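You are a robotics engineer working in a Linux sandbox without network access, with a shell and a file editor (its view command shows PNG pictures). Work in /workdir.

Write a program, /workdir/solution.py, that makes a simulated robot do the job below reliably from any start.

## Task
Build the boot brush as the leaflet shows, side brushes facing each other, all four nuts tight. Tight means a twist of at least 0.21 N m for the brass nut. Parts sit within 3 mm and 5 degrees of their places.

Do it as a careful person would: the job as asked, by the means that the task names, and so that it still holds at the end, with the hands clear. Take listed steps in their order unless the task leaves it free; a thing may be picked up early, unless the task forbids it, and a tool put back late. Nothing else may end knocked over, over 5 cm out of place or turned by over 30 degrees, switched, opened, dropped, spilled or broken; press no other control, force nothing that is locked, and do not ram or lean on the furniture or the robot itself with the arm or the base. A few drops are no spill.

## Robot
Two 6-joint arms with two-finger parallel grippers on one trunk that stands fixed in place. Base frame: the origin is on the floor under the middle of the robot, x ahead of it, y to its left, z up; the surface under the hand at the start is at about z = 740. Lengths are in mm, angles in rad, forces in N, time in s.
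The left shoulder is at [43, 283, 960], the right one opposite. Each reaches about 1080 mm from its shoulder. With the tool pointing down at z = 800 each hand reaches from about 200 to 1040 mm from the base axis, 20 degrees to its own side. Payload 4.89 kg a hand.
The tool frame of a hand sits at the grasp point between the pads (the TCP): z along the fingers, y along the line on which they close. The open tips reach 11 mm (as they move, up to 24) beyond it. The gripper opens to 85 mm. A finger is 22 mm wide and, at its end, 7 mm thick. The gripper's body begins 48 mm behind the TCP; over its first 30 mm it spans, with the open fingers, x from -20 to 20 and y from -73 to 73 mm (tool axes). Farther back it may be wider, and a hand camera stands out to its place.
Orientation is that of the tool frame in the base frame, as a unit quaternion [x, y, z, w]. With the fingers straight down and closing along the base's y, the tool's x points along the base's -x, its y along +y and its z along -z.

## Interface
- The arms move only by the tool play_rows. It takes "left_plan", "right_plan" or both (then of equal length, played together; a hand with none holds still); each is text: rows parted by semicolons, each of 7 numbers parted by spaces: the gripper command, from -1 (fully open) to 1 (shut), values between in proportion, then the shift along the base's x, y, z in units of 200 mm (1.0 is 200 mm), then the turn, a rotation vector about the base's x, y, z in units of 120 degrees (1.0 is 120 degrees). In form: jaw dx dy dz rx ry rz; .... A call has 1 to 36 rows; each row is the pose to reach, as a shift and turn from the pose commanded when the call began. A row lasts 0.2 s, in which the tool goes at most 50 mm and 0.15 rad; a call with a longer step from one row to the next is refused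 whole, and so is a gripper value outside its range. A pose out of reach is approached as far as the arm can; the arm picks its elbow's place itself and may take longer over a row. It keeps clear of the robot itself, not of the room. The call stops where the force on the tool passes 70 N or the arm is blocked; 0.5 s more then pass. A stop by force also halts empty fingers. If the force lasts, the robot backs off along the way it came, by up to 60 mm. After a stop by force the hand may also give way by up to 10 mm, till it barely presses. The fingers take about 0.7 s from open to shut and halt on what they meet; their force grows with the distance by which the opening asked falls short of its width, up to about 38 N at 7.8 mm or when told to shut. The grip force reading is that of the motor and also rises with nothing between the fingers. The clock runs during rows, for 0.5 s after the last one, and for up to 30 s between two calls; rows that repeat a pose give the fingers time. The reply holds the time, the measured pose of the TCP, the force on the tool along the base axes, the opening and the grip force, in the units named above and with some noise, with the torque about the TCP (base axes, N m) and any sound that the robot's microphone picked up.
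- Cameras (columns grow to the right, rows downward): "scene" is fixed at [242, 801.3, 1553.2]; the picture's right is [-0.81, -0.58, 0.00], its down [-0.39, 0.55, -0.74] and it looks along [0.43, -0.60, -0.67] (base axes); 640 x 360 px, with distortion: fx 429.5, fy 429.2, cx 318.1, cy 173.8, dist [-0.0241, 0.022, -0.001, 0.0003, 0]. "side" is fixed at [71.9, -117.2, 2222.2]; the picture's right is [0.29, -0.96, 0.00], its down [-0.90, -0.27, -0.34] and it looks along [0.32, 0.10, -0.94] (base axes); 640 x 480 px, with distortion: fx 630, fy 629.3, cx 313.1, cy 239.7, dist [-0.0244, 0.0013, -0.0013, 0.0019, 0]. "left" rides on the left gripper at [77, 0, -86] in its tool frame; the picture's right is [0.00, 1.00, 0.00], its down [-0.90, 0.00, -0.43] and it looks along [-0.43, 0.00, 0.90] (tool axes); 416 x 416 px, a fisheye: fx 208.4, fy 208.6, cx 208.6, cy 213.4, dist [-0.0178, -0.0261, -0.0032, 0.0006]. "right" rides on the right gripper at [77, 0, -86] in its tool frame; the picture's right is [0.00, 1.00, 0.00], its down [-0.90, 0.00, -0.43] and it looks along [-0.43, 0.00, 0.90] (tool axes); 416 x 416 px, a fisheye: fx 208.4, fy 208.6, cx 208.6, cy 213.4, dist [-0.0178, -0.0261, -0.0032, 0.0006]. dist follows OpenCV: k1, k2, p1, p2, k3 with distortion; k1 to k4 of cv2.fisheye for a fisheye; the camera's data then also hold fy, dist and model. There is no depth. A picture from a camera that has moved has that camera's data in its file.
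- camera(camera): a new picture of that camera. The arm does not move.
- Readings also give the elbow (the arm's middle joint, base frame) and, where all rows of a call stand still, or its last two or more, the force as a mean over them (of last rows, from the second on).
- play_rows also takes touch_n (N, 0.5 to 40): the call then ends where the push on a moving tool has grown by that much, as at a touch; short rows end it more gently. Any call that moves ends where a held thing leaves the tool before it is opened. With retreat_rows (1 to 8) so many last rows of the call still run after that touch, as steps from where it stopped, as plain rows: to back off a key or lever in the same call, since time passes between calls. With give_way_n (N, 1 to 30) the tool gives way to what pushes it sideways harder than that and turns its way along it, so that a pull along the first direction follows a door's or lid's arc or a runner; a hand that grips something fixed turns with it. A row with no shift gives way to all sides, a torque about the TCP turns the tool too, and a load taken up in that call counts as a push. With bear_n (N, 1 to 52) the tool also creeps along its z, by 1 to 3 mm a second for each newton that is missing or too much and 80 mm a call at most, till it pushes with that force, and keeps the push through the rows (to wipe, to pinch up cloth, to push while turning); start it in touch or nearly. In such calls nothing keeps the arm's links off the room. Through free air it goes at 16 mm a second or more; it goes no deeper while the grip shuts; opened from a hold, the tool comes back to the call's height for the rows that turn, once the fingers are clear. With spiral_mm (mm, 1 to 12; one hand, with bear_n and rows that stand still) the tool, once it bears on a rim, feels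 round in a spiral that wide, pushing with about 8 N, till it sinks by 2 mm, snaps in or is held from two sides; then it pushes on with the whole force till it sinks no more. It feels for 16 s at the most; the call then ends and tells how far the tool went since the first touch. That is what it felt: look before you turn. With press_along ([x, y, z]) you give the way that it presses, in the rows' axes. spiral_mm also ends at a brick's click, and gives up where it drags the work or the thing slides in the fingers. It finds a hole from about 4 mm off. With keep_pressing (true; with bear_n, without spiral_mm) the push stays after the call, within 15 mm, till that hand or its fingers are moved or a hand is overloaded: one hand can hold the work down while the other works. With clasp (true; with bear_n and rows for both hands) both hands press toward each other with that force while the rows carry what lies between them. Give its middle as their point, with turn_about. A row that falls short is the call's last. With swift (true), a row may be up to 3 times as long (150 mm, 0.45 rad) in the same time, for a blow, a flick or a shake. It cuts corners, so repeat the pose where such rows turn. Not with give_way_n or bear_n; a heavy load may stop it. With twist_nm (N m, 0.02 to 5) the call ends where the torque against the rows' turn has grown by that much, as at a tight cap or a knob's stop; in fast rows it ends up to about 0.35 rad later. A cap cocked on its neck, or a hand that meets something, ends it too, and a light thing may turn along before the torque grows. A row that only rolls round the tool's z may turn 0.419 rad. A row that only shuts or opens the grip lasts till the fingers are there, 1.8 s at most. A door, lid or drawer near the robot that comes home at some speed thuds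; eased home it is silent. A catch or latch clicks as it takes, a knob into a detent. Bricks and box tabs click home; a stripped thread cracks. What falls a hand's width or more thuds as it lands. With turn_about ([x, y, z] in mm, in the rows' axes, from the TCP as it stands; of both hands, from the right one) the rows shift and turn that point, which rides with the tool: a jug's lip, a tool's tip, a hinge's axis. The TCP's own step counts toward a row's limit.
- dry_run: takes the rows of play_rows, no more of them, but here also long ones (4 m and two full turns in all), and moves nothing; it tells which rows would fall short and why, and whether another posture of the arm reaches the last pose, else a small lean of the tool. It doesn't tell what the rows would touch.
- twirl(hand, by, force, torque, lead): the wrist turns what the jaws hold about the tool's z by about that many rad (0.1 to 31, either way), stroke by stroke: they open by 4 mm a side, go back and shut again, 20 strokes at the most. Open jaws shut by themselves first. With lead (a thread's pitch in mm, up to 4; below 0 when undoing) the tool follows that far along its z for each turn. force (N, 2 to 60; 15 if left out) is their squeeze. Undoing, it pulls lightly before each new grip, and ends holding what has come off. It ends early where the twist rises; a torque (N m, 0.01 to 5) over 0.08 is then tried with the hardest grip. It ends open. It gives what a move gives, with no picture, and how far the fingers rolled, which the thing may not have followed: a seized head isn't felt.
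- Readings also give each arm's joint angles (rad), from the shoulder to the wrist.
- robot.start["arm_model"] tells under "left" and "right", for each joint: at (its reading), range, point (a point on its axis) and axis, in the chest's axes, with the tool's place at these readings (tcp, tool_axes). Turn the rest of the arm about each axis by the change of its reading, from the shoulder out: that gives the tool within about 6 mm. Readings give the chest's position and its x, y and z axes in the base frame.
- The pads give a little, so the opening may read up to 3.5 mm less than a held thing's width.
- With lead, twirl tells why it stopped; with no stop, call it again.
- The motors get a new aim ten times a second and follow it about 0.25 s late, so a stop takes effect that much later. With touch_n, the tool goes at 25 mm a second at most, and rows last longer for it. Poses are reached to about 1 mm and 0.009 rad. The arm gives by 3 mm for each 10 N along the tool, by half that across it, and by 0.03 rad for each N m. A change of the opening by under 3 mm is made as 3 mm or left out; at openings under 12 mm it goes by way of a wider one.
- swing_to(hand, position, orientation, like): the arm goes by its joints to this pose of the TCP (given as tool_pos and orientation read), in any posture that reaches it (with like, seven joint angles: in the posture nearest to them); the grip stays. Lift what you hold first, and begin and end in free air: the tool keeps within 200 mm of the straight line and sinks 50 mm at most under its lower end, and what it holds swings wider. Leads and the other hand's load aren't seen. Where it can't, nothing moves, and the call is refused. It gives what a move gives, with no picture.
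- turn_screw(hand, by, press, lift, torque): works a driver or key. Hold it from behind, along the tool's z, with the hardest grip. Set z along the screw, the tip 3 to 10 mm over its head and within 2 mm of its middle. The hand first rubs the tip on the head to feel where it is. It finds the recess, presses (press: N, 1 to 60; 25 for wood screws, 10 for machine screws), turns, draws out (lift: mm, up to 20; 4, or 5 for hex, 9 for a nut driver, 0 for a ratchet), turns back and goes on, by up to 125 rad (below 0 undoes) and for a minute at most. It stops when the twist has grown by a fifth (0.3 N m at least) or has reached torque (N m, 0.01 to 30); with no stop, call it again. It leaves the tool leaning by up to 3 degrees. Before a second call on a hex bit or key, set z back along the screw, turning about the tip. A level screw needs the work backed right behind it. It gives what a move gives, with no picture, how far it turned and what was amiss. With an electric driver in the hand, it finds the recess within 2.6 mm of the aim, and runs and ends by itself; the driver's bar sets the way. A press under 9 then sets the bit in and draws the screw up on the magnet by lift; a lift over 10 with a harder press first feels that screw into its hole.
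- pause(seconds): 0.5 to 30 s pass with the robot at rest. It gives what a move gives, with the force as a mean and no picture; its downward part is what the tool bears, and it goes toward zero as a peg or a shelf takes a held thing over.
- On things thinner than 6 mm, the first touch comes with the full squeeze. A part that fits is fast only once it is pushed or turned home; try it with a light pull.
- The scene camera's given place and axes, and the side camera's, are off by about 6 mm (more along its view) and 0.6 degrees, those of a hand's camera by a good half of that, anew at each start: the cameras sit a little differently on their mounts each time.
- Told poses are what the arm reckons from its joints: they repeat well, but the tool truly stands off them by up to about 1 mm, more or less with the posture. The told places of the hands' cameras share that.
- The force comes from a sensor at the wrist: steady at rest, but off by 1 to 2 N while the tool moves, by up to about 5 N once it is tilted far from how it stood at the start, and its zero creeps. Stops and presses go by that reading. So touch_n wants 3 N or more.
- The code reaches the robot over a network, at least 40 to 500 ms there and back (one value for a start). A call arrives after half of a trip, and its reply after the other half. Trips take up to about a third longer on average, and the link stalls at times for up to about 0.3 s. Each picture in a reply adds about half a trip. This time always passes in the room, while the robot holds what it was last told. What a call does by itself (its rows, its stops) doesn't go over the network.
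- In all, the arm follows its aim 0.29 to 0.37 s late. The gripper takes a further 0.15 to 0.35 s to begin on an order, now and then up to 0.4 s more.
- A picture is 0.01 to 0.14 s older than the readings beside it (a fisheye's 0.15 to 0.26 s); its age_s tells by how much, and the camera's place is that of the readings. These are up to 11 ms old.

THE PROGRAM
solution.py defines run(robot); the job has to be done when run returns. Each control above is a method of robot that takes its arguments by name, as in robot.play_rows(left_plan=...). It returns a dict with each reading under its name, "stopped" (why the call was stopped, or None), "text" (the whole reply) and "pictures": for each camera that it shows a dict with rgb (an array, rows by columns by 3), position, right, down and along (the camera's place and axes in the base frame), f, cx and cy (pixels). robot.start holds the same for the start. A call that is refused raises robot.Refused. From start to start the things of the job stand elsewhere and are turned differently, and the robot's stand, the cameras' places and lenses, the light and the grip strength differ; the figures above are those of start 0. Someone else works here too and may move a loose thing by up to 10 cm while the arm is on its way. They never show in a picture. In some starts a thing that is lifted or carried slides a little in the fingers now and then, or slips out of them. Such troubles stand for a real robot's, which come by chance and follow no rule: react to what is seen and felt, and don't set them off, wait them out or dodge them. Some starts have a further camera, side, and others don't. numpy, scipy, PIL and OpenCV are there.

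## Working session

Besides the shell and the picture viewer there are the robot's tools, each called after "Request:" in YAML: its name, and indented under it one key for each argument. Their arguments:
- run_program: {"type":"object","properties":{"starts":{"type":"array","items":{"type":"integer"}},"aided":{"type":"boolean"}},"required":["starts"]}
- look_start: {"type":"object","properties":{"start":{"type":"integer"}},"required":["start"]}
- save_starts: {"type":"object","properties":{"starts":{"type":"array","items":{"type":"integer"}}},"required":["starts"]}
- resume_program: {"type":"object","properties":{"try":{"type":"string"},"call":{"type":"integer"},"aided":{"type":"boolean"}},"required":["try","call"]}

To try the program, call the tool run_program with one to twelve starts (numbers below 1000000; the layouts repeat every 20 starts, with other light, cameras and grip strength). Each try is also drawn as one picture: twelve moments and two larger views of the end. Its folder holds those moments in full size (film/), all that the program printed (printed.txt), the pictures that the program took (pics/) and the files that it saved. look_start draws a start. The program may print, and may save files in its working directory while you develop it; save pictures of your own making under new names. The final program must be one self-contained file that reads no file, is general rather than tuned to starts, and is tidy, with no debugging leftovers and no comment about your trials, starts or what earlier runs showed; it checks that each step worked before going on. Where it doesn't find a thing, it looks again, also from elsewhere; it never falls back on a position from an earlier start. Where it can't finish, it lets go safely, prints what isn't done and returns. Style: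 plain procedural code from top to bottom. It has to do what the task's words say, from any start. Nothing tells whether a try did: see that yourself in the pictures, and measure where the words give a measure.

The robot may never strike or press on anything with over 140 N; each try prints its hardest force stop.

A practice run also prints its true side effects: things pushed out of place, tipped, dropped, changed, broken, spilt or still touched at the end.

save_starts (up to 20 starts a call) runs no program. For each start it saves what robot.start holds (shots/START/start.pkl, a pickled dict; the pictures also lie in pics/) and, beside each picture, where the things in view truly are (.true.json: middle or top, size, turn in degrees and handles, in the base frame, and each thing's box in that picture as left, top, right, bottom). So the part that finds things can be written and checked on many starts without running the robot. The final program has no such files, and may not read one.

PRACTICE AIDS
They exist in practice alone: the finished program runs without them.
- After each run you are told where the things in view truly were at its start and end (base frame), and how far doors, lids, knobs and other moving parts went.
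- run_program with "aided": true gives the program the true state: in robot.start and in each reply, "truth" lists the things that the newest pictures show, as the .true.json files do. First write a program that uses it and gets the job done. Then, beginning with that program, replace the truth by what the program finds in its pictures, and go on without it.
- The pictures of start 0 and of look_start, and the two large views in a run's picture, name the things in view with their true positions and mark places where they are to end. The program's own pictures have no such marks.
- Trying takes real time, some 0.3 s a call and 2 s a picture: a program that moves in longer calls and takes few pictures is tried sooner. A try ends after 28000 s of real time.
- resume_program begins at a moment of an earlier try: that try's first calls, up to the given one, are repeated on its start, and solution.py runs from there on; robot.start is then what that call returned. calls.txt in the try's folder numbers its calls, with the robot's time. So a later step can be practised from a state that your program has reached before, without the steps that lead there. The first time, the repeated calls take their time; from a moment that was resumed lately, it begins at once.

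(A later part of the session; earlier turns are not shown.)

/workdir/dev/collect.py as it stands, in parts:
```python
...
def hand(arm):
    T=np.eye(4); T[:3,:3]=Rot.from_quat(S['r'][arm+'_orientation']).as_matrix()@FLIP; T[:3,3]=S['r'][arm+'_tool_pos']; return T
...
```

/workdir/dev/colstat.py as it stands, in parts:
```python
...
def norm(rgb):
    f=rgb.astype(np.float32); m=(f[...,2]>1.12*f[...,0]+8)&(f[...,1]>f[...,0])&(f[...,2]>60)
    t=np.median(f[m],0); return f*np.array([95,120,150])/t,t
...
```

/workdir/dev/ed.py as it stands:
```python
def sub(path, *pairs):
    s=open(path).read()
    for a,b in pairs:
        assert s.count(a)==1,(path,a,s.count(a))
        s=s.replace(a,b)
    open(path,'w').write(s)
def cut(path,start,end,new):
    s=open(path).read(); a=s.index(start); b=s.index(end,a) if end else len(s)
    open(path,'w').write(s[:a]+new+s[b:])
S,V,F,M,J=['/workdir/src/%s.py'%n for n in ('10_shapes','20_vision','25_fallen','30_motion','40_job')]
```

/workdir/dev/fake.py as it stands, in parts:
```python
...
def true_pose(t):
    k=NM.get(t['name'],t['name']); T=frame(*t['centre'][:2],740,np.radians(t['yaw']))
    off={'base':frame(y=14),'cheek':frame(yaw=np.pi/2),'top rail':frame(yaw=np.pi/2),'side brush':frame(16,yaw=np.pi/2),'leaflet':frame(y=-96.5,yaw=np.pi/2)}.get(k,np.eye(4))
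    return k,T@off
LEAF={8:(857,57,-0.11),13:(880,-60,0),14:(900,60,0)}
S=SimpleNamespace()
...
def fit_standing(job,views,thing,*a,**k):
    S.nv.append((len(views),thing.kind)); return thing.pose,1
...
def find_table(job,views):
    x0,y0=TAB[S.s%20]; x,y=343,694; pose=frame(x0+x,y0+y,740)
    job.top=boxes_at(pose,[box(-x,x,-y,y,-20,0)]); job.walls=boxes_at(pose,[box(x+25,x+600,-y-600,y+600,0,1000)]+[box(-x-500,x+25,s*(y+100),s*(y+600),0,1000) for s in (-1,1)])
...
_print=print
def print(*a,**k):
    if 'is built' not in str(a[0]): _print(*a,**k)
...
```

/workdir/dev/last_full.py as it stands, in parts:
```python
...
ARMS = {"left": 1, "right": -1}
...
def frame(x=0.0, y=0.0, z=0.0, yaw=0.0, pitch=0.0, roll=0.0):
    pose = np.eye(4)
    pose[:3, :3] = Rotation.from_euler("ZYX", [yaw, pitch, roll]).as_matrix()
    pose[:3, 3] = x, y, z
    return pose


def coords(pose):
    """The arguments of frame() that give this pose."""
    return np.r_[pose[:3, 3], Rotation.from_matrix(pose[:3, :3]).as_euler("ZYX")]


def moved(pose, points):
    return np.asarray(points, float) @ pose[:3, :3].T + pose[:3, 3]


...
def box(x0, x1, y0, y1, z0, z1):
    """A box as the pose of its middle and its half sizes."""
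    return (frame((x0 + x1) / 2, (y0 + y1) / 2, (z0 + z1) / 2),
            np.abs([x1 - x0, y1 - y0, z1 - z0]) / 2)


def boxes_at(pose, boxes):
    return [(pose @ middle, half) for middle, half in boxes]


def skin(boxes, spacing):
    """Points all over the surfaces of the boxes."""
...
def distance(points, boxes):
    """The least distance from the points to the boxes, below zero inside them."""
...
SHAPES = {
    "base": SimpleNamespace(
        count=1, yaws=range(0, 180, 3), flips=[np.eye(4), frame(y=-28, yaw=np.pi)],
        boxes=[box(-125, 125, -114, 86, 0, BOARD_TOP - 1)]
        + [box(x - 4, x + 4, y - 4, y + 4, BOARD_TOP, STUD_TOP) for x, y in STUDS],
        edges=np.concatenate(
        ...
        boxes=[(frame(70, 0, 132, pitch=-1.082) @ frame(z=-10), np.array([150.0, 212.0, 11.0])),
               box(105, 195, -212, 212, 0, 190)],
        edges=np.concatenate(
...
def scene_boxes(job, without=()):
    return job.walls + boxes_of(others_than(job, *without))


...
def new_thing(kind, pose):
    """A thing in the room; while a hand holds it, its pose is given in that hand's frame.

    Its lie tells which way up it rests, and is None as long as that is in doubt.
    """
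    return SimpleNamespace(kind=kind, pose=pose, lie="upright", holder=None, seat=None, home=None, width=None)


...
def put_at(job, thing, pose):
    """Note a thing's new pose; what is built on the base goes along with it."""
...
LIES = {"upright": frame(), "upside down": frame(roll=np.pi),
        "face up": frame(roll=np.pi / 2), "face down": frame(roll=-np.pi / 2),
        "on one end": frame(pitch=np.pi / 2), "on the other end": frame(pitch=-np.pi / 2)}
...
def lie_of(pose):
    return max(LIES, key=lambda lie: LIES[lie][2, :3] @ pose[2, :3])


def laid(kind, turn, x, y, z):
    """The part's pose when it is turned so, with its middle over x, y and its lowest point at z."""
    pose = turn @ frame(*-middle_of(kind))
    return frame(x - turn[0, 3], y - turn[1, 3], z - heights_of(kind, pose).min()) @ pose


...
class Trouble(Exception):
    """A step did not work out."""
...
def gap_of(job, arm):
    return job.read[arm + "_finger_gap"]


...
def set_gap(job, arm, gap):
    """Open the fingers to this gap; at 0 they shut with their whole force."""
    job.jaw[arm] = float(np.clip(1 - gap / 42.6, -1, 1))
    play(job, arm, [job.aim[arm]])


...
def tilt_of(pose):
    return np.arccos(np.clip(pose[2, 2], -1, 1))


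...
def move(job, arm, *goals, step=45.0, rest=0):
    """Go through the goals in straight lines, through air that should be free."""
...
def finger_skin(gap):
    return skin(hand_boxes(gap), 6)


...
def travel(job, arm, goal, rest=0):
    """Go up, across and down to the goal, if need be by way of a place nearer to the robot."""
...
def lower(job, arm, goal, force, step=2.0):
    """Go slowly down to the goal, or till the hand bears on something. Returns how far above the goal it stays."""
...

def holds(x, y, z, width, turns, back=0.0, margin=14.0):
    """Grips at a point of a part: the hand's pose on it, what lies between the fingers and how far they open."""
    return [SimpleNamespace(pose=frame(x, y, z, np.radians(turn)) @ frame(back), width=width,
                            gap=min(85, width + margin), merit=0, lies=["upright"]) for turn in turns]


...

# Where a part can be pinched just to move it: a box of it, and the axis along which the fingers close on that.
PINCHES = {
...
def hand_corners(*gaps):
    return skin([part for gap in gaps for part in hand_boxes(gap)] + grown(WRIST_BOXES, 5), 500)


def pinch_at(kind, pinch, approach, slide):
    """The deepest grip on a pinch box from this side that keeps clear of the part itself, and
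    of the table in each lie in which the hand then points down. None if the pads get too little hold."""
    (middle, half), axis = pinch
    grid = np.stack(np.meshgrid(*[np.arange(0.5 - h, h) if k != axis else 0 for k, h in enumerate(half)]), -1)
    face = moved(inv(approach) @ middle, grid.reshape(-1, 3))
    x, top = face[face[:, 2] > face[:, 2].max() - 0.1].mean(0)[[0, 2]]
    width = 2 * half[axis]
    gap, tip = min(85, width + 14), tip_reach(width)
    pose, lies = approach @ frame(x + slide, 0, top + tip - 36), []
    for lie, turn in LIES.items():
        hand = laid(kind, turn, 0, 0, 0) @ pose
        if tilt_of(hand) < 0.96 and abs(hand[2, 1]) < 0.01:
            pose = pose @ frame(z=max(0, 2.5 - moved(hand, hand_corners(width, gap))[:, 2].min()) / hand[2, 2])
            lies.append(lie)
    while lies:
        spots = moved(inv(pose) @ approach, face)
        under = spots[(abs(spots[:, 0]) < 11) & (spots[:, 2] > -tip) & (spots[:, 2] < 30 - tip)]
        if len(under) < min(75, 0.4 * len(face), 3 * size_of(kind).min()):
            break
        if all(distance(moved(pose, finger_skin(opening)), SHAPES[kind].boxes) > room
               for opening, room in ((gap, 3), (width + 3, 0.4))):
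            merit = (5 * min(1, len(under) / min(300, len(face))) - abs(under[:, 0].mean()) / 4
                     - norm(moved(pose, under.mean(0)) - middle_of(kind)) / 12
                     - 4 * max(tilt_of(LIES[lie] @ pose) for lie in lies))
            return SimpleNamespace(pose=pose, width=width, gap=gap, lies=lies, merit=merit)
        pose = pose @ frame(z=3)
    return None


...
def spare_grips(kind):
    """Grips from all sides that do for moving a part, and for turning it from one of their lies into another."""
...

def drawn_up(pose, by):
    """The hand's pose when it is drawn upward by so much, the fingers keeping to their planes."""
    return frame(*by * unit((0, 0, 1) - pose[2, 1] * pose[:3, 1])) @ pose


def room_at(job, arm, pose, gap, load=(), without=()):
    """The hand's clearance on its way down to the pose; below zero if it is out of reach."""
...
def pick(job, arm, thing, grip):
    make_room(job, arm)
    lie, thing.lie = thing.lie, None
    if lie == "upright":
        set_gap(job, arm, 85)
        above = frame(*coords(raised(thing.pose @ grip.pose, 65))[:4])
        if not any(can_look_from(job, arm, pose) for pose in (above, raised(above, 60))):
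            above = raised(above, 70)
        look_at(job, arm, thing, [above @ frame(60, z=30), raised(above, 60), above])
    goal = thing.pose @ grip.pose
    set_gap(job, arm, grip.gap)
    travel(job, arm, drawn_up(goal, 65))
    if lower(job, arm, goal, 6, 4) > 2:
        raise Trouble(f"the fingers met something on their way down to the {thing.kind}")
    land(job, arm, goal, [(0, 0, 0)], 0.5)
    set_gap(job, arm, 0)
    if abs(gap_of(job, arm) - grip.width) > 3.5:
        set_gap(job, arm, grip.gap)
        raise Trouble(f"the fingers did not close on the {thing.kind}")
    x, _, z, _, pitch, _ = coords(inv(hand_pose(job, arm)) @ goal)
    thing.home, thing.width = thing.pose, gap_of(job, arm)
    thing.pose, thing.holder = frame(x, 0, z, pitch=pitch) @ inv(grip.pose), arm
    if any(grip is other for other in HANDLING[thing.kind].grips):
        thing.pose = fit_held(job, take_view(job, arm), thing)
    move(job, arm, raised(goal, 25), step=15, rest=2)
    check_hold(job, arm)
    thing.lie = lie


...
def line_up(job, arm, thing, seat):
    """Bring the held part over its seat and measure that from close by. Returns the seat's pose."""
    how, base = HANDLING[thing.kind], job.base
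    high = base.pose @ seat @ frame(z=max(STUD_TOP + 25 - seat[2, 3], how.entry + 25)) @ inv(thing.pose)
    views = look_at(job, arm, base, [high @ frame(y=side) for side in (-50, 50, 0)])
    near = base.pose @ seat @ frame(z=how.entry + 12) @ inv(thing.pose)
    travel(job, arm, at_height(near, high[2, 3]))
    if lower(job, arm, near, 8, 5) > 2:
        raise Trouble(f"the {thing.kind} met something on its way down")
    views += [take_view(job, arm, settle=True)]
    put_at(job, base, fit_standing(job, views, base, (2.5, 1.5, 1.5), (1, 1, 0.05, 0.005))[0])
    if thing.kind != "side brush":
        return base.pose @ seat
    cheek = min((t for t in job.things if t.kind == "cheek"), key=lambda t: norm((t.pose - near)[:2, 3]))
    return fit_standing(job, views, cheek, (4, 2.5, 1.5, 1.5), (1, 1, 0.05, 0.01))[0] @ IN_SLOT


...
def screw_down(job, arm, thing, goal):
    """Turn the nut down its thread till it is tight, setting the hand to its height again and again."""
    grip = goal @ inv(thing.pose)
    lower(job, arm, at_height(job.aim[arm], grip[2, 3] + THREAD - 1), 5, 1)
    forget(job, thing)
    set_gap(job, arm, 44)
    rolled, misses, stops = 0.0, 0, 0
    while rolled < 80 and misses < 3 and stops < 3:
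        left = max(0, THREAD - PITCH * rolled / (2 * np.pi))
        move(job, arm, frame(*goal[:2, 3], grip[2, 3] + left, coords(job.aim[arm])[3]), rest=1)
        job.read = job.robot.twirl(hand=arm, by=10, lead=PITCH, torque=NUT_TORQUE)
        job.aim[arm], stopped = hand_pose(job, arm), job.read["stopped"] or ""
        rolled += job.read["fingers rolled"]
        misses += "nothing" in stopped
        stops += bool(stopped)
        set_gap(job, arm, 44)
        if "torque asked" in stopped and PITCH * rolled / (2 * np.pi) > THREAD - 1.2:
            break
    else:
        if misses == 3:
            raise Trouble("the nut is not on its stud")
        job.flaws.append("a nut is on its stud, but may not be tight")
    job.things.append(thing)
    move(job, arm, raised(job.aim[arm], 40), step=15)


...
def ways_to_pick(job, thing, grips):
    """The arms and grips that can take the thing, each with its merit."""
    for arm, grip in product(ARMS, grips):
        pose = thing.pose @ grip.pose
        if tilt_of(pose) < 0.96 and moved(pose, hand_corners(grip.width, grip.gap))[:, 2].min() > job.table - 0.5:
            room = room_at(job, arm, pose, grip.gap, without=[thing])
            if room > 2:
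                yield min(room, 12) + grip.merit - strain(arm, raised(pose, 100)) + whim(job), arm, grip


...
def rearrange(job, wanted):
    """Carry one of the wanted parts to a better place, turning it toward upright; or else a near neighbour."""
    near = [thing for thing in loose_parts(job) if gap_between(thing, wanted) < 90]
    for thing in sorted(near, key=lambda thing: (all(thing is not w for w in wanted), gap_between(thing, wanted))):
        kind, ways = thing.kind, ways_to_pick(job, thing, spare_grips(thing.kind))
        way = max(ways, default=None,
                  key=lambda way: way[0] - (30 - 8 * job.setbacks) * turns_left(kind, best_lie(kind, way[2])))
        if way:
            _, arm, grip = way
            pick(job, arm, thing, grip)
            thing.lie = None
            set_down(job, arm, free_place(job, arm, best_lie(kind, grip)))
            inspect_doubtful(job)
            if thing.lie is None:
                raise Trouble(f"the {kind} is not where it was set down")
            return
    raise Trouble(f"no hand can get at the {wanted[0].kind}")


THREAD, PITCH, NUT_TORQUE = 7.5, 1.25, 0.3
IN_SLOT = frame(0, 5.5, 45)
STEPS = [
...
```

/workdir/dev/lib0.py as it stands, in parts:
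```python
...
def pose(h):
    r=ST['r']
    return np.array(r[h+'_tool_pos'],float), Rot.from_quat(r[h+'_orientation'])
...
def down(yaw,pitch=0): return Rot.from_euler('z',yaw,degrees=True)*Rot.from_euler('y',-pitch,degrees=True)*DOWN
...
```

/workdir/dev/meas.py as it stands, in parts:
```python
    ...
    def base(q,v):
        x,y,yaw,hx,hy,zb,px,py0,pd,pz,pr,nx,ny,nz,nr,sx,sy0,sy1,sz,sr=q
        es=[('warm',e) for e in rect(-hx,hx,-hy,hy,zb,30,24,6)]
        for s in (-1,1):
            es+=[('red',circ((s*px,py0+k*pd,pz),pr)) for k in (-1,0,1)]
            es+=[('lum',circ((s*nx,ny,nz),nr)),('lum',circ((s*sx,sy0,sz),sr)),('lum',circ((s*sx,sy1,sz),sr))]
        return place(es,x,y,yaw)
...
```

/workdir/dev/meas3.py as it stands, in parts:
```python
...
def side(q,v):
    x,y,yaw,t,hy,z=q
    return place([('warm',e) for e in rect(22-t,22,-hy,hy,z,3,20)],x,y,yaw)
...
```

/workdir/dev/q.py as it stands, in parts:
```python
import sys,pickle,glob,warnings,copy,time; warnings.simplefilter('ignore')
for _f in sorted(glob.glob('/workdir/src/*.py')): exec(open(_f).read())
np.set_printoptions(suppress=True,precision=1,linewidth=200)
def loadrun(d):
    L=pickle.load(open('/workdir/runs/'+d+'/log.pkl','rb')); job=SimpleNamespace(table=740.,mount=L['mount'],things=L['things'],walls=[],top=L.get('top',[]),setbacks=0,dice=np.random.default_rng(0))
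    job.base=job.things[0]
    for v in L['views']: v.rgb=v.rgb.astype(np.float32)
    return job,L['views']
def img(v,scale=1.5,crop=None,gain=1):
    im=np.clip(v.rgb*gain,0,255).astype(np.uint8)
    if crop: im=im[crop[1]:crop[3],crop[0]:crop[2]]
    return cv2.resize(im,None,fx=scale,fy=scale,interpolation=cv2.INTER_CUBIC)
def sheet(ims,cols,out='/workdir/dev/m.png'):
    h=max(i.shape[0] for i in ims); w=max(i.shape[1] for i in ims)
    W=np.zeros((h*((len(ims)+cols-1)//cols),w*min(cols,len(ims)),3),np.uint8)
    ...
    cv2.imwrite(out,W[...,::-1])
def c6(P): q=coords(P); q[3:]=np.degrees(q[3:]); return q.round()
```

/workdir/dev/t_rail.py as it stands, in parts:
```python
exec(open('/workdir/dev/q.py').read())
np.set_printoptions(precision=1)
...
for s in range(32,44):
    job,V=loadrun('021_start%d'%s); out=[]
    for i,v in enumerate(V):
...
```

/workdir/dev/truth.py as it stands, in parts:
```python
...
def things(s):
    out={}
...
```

```bash
cd /workdir && export OMP_NUM_THREADS=1 && python3 - <<'E'
exec(open('dev/ed.py').read())
sub(J,('''    if thing.kind != "side brush":
        return base.pose @ seat
    cheek = min((t for t in job.things if t.kind == "cheek"), key=lambda t: norm((t.pose - near)[:2, 3]))
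    return fit_standing(job, views, cheek, (4, 2.5, 1.5, 1.5), (1, 1, 0.05, 0.01))[0] @ IN_SLOT
''','''    carriers = [other for other in job.things if other.kind == how.carrier and other.seat is not None]
    if not carriers:
        return base.pose @ seat
    carrier = min(carriers, key=lambda other: norm((other.pose - near)[:2, 3]))
    return fit_standing(job, views, carrier, *CARRIER_FIT[carrier.kind])[0] @ inv(carrier.seat) @ seat
'''))
sub(S,('''               box(105, 195, -212, 212, 0, 190)],''','''               box(20, 60, -212, 212, 0, 30), box(60, 105, -212, 212, 0, 105), box(105, 195, -212, 212, 0, 190)],'''))
E
cat > dev/t_car.py <<'E'
exec(open('/workdir/dev/q.py').read())
np.set_printoptions(precision=2)
for kind,car,lo,hi in (('side brush','cheek',938,946),('nut','top rail',925,938)):
  D=[]
  for s in range(32,44):
    job,V=loadrun('021_start%d'%s)
    for i,v in enumerate(V):
        h=[t for t in v.things if t.holder]
        if not(h and h[0].kind==kind and v.fits and v.fits[0][0]=='base' and V[i-3].fits and V[i-3].fits[0][0]=='base' and V[i-3].hand[2,3]>v.hand[2,3]+5): continue
        views=V[i-3:i+1]; job.things=copy.deepcopy(v.things); job.base=job.things[0]
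        put_at(job,job.base,fit_standing(job,views,job.base,(2.5,1.5,1.5),(1,1,.05,.005))[0])
        c=min((t for t in job.things if t.kind==car),key=lambda t:norm((t.pose-v.hand)[:2,3]))
        A=fit_standing(job,views,c,(4,2.5,1.5,1.5),(1,1,.05,.01))[0]; B=fit_standing(job,views,c,(6,4,2.5,1.5,1.5),(2,2,.05,.01))[0]
        D.append(coords(inv(A)@B)[[0,1,3]]*[1,1,55])
  D=np.array(D); print(kind,len(D),abs(D).max(0),D.std(0),D[abs(D).max(1)>.3])
E
python3 dev/t_car.py
cat > dev/t_scoop.py <<'E'
import sys,warnings; warnings.simplefilter('ignore')
exec(open('/workdir/dev/fake.py').read().split("if __name__=='__main__':")[0])
def ways(job,thing,tilt):
    tipped=thing.pose@frame(y=16,roll=np.pi/2-tilt)@frame(y=-16)
    for arm,grip in product(ARMS,holds(0,-8.5,112,15,(0,180),margin=27)):
        goal=tipped@grip.pose
        under=frame(*moved(thing.pose,(0,1,105))-moved(tipped,(0,12.5,103)))@goal
        room=min(room_at(job,arm,P,grip.gap,without=[thing]) for P in (under,goal))
        if room>2: yield room,arm
rng=np.random.default_rng(0); R_=[]
for s in range(20):
    S.s=s; T=[true_pose(t) for t in things(s)]
    if s in LEAF: T.append(('leaflet',frame(*LEAF[s][:2],740,LEAF[s][2])))
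    job=SimpleNamespace(table=740,things=[new_thing(k,P) for k,P in T]); find_table(job,0); allt=job.things
    for t in [t for t in allt if t.kind=='cheek']:
        old=t.pose
        for rep in range(4):
            job.things=allt
            for _ in range(300):
                t.pose=laid('cheek',frame(yaw=rng.uniform(0,6.3))@LIES['face down'],*(old[:2,3]+rng.normal(0,45,2)),740)
                if distance(skin(boxes_at(t.pose,SHAPES['cheek'].boxes),6),scene_boxes(job,[t]))>0: break
            r=[any(ways(job,t,np.radians(a))) for a in (50,40)]
            job.things=[u for u in allt if u.kind in('base','leaflet') or u is t]
            r+=[any(ways(job,t,np.radians(a))) for a in (50,40,30)]
            job.things=[t]; r+=[any(ways(job,t,np.radians(a))) for a in (50,40)]
            R_.append(r)
        t.pose=old
_print(np.mean(R_,0)*100)
E
python3 dev/t_scoop.py
```

```text
side brush 26 [0.04 0.02 0.01] [0.02 0.01 0.  ] []
nut 48 [0.05 0.03 0.03] [0.02 0.01 0.01] []
[23.1 48.1 40.6 62.5 75.6 51.9 71.2]
```

```bash
cd /workdir && export OMP_NUM_THREADS=1 && python3 - <<'E'
exec(open('dev/ed.py').read())
sub(J,('''*CARRIER_FIT[carrier.kind])[0]''','''(6, 4, 2.5, 1.5, 1.5), (2, 2, 0.05, 0.01))[0]'''))
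cut(J,'def holds(','# Where a part can be pinched','''def new_grip(pose, width, gap, lies=("upright",), merit=0.0):
    """The hand's pose on a part, what lies between the fingers, how far they open before,
    and the lies in which the part can be set down. Only a scoop has a path that leads to it."""
    return SimpleNamespace(pose=pose, width=width, gap=min(85, gap), lies=lies, merit=merit, path=[pose], home=frame())


def holds(y, z, width, turns, back=0.0, margin=14.0):
    return [new_grip(frame(0, y, z, np.radians(turn)) @ frame(back), width, width + margin) for turn in turns]


def handling(grips, entry, guides, short=0, carrier=None):
    """How a part is fitted.

    grips: how it is held. entry: how far over its seat it first meets its guides. guides: how far
    out the points lie that must line up. short: how far over its seat the fingers have to let it
    go. carrier: the kind of part by which its seat is measured, if not by the base alone.
    """
    return SimpleNamespace(grips=grips, entry=entry, guides=guides, short=short, carrier=carrier)


HANDLING = {
    "sole brush": handling(holds(0, 28, 36, (0, 180), back=8), entry=10, guides=35),
    "heel bar": handling(holds(0, 32, 16, (0, 180)), entry=16, guides=45),
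    "cheek": handling(holds(-8.5, 99, 15, (0, 180), margin=12), entry=130, guides=55),
    "side brush": handling(holds(0, 61, 72, (90, 270)), entry=60, guides=36, short=17, carrier="cheek"),
    "top rail": handling(holds(0, 24.4, 32, (0, 180)), entry=25, guides=55),
    "nut": handling(holds(0, 26.5, 30, range(0, 360, 45)), entry=17, guides=0, carrier="top rail"),
}

''')
sub(J,('''            return SimpleNamespace(pose=pose, width=width, gap=gap, lies=lies, merit=merit)
''','''            return new_grip(pose, width, gap, lies, merit)
'''),
('''def drawn_up(pose, by):''','''def tipped(angle):
    """A cheek's turn about the lower edge of its pocket side."""
    return frame(y=16, roll=angle) @ frame(y=-16)


def scoops():
    """Grips for a cheek that lies on its pocket and is too wide for the fingers: one of them
    hooks in under the pocket's wall and tips the cheek up till the wall lies between the pads."""
    grips = []
    for angle in np.radians((40, 47, 54)):
        for grip in holds(-8.5, 112.5, 15, (0, 180), margin=37):
            end, finger = tipped(angle) @ grip.pose, moved(tipped(angle), (0, grip.gap / 2 - 8.5, 105))
            edges = [(0, -1, 108)] + [moved(tipped(part), (0, -1, 105)) for part in np.linspace(0, angle - 0.2, 6)]
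            grip.path = [frame(*edge - finger) @ end for edge in edges] + [end]
            grip.home, grip.merit = tipped(np.pi / 2), -30 * angle
            grips.append(grip)
    return grips


def drawn_up(pose, by):'''),
('''    goal = thing.pose @ grip.pose
    set_gap(job, arm, grip.gap)
    travel(job, arm, drawn_up(goal, 65))
    if lower(job, arm, goal, 6, 4) > 2:
        raise Trouble(f"the fingers met something on their way down to the {thing.kind}")
''','''    path = [thing.pose @ pose for pose in grip.path]
    goal = path[-1]
    set_gap(job, arm, grip.gap)
    travel(job, arm, drawn_up(path[0], 65))
    if lower(job, arm, path[0], 6, 4) > 2:
        raise Trouble(f"the fingers met something on their way down to the {thing.kind}")
    if len(path) > 1:
        move(job, arm, *path[1:], step=5)
'''),
('thing.home, thing.width = thing.pose, gap_of(job, arm)','thing.home, thing.width = thing.pose @ grip.home, gap_of(job, arm)'),
('''        pose = thing.pose @ grip.pose
        if tilt_of(pose) < 0.96 and moved(pose, hand_corners(grip.width, grip.gap))[:, 2].min() > job.table - 0.5:
            room = room_at(job, arm, pose, grip.gap, without=[thing])
''','''        pose = thing.pose @ grip.path[0]
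        if tilt_of(pose) < 0.96 and moved(pose, hand_corners(grip.width, grip.gap))[:, 2].min() > job.table - 0.5:
            room = min(room_at(job, arm, thing.pose @ at, grip.gap, without=[thing]) for at in grip.path[::7])
'''),
('''        kind, ways = thing.kind, ways_to_pick(job, thing, spare_grips(thing.kind))
        way = max(ways, default=None,
''','''        kind = thing.kind
        grips = spare_grips(kind) + (scoops() if (kind, lie_of(thing.pose)) == ("cheek", "face down") else [])
        way = max(ways_to_pick(job, thing, grips), default=None,
'''),
('torque=NUT_TORQUE)','torque=NUT_TORQUES[rolled > 50])'),
('THREAD, PITCH, NUT_TORQUE = 7.5, 1.25, 0.3\n','THREAD, PITCH = 7.5, 1.25\nNUT_TORQUES = 0.3, 0.25  # the second is for pads that slip before they reach the first\n'))
E
python3 - <<'E'
exec(open('/workdir/dev/q.py').read())
P=laid('cheek',LIES['face down'],0,0,0)
for g in scoops()[::2]:
    print([ (P@p)[1:3,3].round(1) for p in g.path]); H=P@g.path[0]
    print('tilt',np.degrees(tilt_of(H)),'lowest',moved(H,hand_corners(g.gap))[:,2].min(),moved(H,hand_corners(g.width,g.gap))[:,2].min(),'dist',[round(distance(moved(drawn_up(H,b),finger_skin(g.gap)),boxes_at(P,SHAPES['cheek'].boxes)),1) for b in (0,5,10,30)])
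E
```

```text
[array([44.5, 41.7]), array([41.5, 41.7]), array([39.3, 52.1]), array([36.1, 62.2]), array([31.9, 71.9]), array([26.7, 81.2]), array([20.7, 89.8]), array([17.9, 91.1])]
tilt 49.99999999999998 lowest 2.7072641897434835 2.7072641897434835 dist [np.float64(1.9), np.float64(2.0), np.float64(2.2), np.float64(15.8)]
[array([41.6, 40.2]), array([38.6, 40.2]), array([35.7, 53.1]), array([31.2, 65.5]), array([25.2, 77.2]), array([17.8, 88.2]), array([ 9.2, 98.1]), array([ 6.3, 99. ])]
tilt 42.99999999999999 lowest 2.1599112649213126 2.1599112649213126 dist [np.float64(2.2), np.float64(2.3), np.float64(2.5), np.float64(14.4)]
[array([38.9, 38.4]), array([35.9, 38.4]), array([32.2, 53.7]), array([26.3, 68.3]), array([18.3, 81.9]), array([ 8.4, 94.2]), array([ -3.3, 104.9]), array([ -6.2, 105.4])]
tilt 36.0 lowest 1.8337898822203513 1.8337898822203513 dist [np.float64(2.5), np.float64(2.7), np.float64(2.9), np.float64(12.8)]
```

```bash
cd /workdir && ls && ls src dev && wc -l src/* && cat dev/build.sh
```

```text
dev
pics
runs
shots
solution.py
src
start0
dev:
at.py
ba1.py
ba_base.py
build.sh
cam.py
collect.py
colstat.py
e_head.py
ed.py
fake.py
fake2.py
fell.pkl
h_drop.py
h_dry.py
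h_rec.py
h_torque.py
last_full.py
lib0.py
m.png
m0.png
m2.png
m4.png
m7.png
meas.py
meas2.py
meas3.py
mont.py
o1.txt
o2.txt
pr.sh
pv.py
q.py
rec.sh
slips.py
su.sh
sv.py
t_b2.py
t_block.py
t_car.py
t_det.py
t_fall.py
t_find.py
t_find2.py
t_fit.py
t_fit2.py
t_leaf.py
t_leaf2.py
t_match.py
t_nut.py
t_out.py
t_pinch.py
t_rail.py
t_scoop.py
t_sight.py
truth.py
v1_solution.py
vl.py
vv.py
wrap.py
x1.py
x2.py
x3.py
x4.py
x5.py

src:
10_shapes.py
20_vision.py
25_fallen.py
30_motion.py
40_job.py
  229 src/10_shapes.py
  385 src/20_vision.py
  207 src/25_fallen.py
  265 src/30_motion.py
  571 src/40_job.py
 1657 total
cd /workdir; cat src/*.py > solution.py; [ "$1" = final ] || cat dev/wrap.py >> solution.py; python3 -c "exec(open('/workdir/solution.py').read())" && wc -l solution.py
```

```bash
cd /workdir && cat src/10_shapes.py
```

```text
"""Build the boot brush: sole brushes, heel bar, cheeks, side brushes, top rails, nuts.

Poses are 4 x 4 matrices in mm. A part's frame sits under its middle, x along its
length and z up. A hand's frame sits at the TCP, z up the wrist, y along the closing
line and x away from the camera, so that a hand pointing down has only a heading.
"""
from functools import lru_cache
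from itertools import product
from types import SimpleNamespace

import cv2
import numpy as np
from numpy.linalg import inv, norm
from scipy.ndimage import gaussian_filter1d
from scipy.spatial.transform import Rotation

ARMS = {"left": 1, "right": -1}
TABLE_COLOUR = np.array([95.0, 120.0, 150.0])
RED, WARM, WHITE, UNBLUE = range(4)


# ---------------------------------------------------------------- geometry

def frame(x=0.0, y=0.0, z=0.0, yaw=0.0, pitch=0.0, roll=0.0):
    pose = np.eye(4)
    pose[:3, :3] = Rotation.from_euler("ZYX", [yaw, pitch, roll]).as_matrix()
    pose[:3, 3] = x, y, z
    return pose


def coords(pose):
    """The arguments of frame() that give this pose."""
    return np.r_[pose[:3, 3], Rotation.from_matrix(pose[:3, :3]).as_euler("ZYX")]


def moved(pose, points):
    return np.asarray(points, float) @ pose[:3, :3].T + pose[:3, 3]


def raised(pose, height):
    return frame(z=height) @ pose


def at_height(pose, z):
    return raised(pose, z - pose[2, 3])


def wrap(angle):
    return (angle + np.pi) % (2 * np.pi) - np.pi


def unit(vectors):
    return vectors / (norm(vectors, axis=-1, keepdims=True) + 1e-12)


def box(x0, x1, y0, y1, z0, z1):
    """A box as the pose of its middle and its half sizes."""
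    return (frame((x0 + x1) / 2, (y0 + y1) / 2, (z0 + z1) / 2),
            np.abs([x1 - x0, y1 - y0, z1 - z0]) / 2)


def boxes_at(pose, boxes):
    return [(pose @ middle, half) for middle, half in boxes]


def skin(boxes, spacing):
    """Points all over the surfaces of the boxes."""
    points = []
    for middle, half in boxes:
        axes = [np.linspace(-h, h, int(np.ceil(2 * h / spacing)) + 1) for h in half]
        grid = np.stack(np.meshgrid(*axes), -1).reshape(-1, 3)
        points.append(moved(middle, grid[(np.abs(grid) > half - 1e-6).any(1)]))
    return np.concatenate(points)


def distance(points, boxes):
    """The least distance from the points to the boxes, below zero inside them."""
    least = np.inf
    for middle, half in boxes:
        out = np.abs((points - middle[:3, 3]) @ middle[:3, :3]) - half
        least = min(least, (norm(np.maximum(out, 0), axis=1) + np.minimum(out.max(1), 0)).min())
    return least


def hidden(points, boxes):
    """Which of the points one of the boxes hides from the origin."""
    blocked = np.zeros(len(points), bool)
    for middle, half in boxes:
        eye = -middle[:3, 3] @ middle[:3, :3]
        ray = points @ middle[:3, :3] + 1e-9
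        a, b = (-half - eye) / ray, (half - eye) / ray
        enter, leave = np.minimum(a, b).max(1), np.maximum(a, b).min(1)
        blocked |= (enter < leave) & (enter < 1) & (leave > 0)
    return blocked


# ---------------------------------------------------------------- shapes
# An edge sample is a row: its point, the normals of the two faces that meet there, the
# shade that falls off outward, 1 if it also shows where both faces are in view, and the
# radius to which it is rounded.

def line(start, end, face, side, shade, sharp=0, rounding=0.0, spacing=3.0):
    start, end = np.array(start, float), np.array(end, float)
    length, trim = norm(end - start), 1.3 + rounding
    count = max(2, int(length / spacing))
    along = np.linspace(trim, length - trim, count)[:, None] / length
    return np.c_[start + (end - start) * along, np.tile([*face, *side, shade, sharp, rounding], (count, 1))]


def outline(corners, z, shade, **options):
    """The edge of a top face whose corners run counter-clockwise."""
    rows = []
    for a, b in zip(corners, corners[1:] + corners[:1]):
        side = unit(np.array([b[1] - a[1], a[0] - b[0], 0.0]))
        rows.append(line((*a, z), (*b, z), (0, 0, 1), side, shade, **options))
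    return np.concatenate(rows)


def rectangle(x0, x1, y0, y1):
    return [(x0, y0), (x1, y0), (x1, y1), (x0, y1)]


def circle(x, y, z, radius, shade, count, sharp=1, rounding=0.0):
    """The rim of a round top, or of a hole if the radius is below zero."""
    angle = np.arange(count) * 2 * np.pi / count
    out = np.c_[np.cos(angle), np.sin(angle), np.zeros(count)]
    return np.c_[(x, y, z) + radius * out, np.tile([0, 0, 1], (count, 1)), out,
                 np.tile([shade, sharp, rounding], (count, 1))]


def skirt(corners, low, high, **options):
    """The lower and the upright edges of a wooden block, which show against the table."""
    rows = []
    for a, b, c in zip(corners, corners[1:] + corners[:1], corners[2:] + corners[:2]):
        face, side = (unit(np.array([q[1] - p[1], p[0] - q[0], 0.0])) for p, q in ((a, b), (b, c)))
        rows += [line((*a, low), (*b, low), face, (0, 0, -1), UNBLUE, **options),
                 line((*b, low), (*b, high), face, side, UNBLUE, **options)]
    return np.concatenate(rows)


BOARD_TOP, STUD_TOP = 24.0, 154.0
BOARD = rectangle(-125.4, 125.4, -114.4, 86.4)
STUDS = [(x, y) for x in (-100, 100) for y in (-55, 55)]
PEGS = [(x, y) for x in (-35, 35) for y in (-52, 0, 52)]
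PINS = [(x, -97) for x in (-45, 45)]
CHEEK_TOP = [(-70, -16), (70, -16), (70, 16), (30, 16), (30, 12), (36.5, 12), (36.5, -1),
             (-36.5, -1), (-36.5, 12), (-30, 12), (-30, 16), (-70, 16)]

# boxes: the solid shape. edges: what is matched in pictures. faces: what shows from
# above, as a material, a rectangle and a height. count: how many the kit holds.
SHAPES = {
    "base": SimpleNamespace(
        count=1, yaws=range(0, 180, 3), flips=[np.eye(4), frame(y=-28, yaw=np.pi)],
        boxes=[box(-125, 125, -114, 86, 0, BOARD_TOP - 1)]
        + [box(x - 4, x + 4, y - 4, y + 4, BOARD_TOP, STUD_TOP) for x, y in STUDS],
        edges=np.concatenate(
            [outline(BOARD, 22.2, UNBLUE, rounding=1.6, spacing=5), skirt(BOARD, 2.3, 22, rounding=5, spacing=5)]
            + [circle(x, y, 34.3, 3.4, RED, 12) for x, y in PEGS]
            + [circle(x, y, 38.6, 2.6, WHITE, 10) for x, y in PINS]
            + [circle(x, y, 154.8, 3.35, WHITE, 24, 0, 1.9) for x, y in STUDS]),
        faces=[("board", (-125, 125, -114, 86), BOARD_TOP)]),
    "sole brush": SimpleNamespace(
        count=3, yaws=range(0, 180, 5), flips=[np.eye(4)],
        boxes=[box(-55, 55, -18, 18, 0, 14), box(-50, 50, -16.5, 16.5, 14, 40)],
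        edges=np.r_[outline(rectangle(-55, 55, -18, 18), 14, UNBLUE, spacing=1.5),
                    skirt(rectangle(-55, 55, -18, 18), 0, 14, spacing=1.5)],
        faces=[("bristle", (-53, 53, -16, 16), 39)]),
    "heel bar": SimpleNamespace(
        count=1, yaws=range(0, 180, 4), flips=[np.eye(4)],
        boxes=[box(-60, 60, -8, 8, 0, 33)],
        edges=outline(rectangle(-59.4, 59.4, -7.5, 7.5), 33.2, WHITE, sharp=1, spacing=1.5),
        faces=[("steel", (-60, 60, -8, 8), 33)]),
    "cheek": SimpleNamespace(
        count=2, yaws=range(0, 360, 5), flips=[np.eye(4), frame(yaw=np.pi)],
        boxes=[box(-70, 70, -16, -1, 0, 105), box(-70, 70, -16, 16, 0, 45),
               box(-70, -36.5, -16, 16, 0, 105), box(36.5, 70, -16, 16, 0, 105),
               box(-70, -30, 12, 16, 0, 105), box(30, 70, 12, 16, 0, 105)],
        edges=np.concatenate([outline(CHEEK_TOP, 105, RED, sharp=1), skirt(rectangle(-70, 70, -16, 16), 0, 105)]
                             + [circle(x, 0, 105, -4.7, RED, 20) for x in (-55, 55)]),
        faces=[("beech", (-70, 70, -16, -1), 105), ("beech", (-70, -34, -1, 16), 105),
               ("beech", (34, 70, -1, 16), 105)]),
    "side brush": SimpleNamespace(
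        count=2, yaws=range(0, 360, 6), flips=[np.eye(4)],
        boxes=[box(-36, 36, -6, 6, 0, 59), box(-25, 25, 6, 38, 4, 55)],
        edges=np.r_[outline(rectangle(-36, 36, -6, 6), 59, WARM, rounding=1, spacing=2),
                    skirt(rectangle(-36, 36, -6, 6), 0, 59, rounding=1, spacing=2)],
        faces=[("board", (-36, 36, -6, 6), 59), ("black", (-25, 25, 6, 38), 55)]),
    "top rail": SimpleNamespace(
        count=2, yaws=range(0, 180, 4), flips=[np.eye(4)],
        boxes=[box(-70, 70, -16, 16, 0, 8)],
        edges=np.concatenate([outline(rectangle(-70, 70, -16, 16), 8, WHITE, sharp=1)]
                             + [circle(x, 0, 8, -4.8, WHITE, 20) for x in (-55, 55)]),
        faces=[("steel", (-70, 70, -16, 16), 8)]),
    "nut": SimpleNamespace(
        count=4, yaws=[0], flips=[np.eye(4)],
        boxes=[box(-14, 14, -5, 5, 0, 14), box(-5, 5, -14, 14, 0, 14), box(-10, 10, -10, 10, 0, 14)],
        edges=np.r_[circle(0, 0, 14, 14.2, WARM, 32), circle(0, 0, 14, -4.5, RED, 24)],
        faces=[("brass", (-13, 13, -13, 13), 14)]),
    "leaflet": SimpleNamespace(
        count=1, yaws=range(-30, 31, 2), flips=[np.eye(4)],
        boxes=[(frame(70, 0, 132, pitch=-1.082) @ frame(z=-10), np.array([150.0, 212.0, 11.0])),
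               box(20, 60, -212, 212, 0, 30), box(60, 105, -212, 212, 0, 105), box(105, 195, -212, 212, 0, 190)],
        edges=np.concatenate(
            [line((0, -210, 1), (0, 210, 1), (-0.883, 0, 0.469), (-0.469, 0, -0.883), RED, 1, spacing=10)]
            + [line((0, s * 210, 1), (70, s * 210, 132), (-0.883, 0, 0.469), (0, s, 0), RED, 1, spacing=10)
               for s in (-1, 1)]),
        faces=[("paper", (0, 30, -210, 210), 28), ("table", (-18, -2, -210, 210), 0),
               ("table", (0, 50, 212, 230), 0), ("table", (0, 50, -230, -212), 0)]),
}


def tip_reach(gap):
    """How far the finger tips reach beyond the TCP at this opening."""
    return np.sqrt(57.5 ** 2 - (gap / 2 - 5.7) ** 2) - 33.0


def hand_boxes(gap):
    """The fingers, their links and the gripper's body, in the hand's frame."""
    tip, y = -tip_reach(gap), gap / 2
    boxes = [box(-22, 22, -45, 45, 46, 110)]
    for s in (-1, 1):
        boxes += [box(-11, 11, s * y, s * (y + 7.5), tip, tip + 38),
                  box(-8, 8, s * y, s * (y + 14), tip + 8, tip + 38),
                  box(-20, 20, s * (y + 1), s * (y + 32), tip + 35, tip + 60),
                  box(-20, 20, s * min(y + 1, 14), s * max(y + 32, 66), tip + 52, 85)]
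    return boxes


WRIST_BOXES = [box(-93, -62, -16, 16, 74, 115), box(-62, -40, -8, 8, 90, 140), box(-45, 45, -45, 45, 100, 290)]
```

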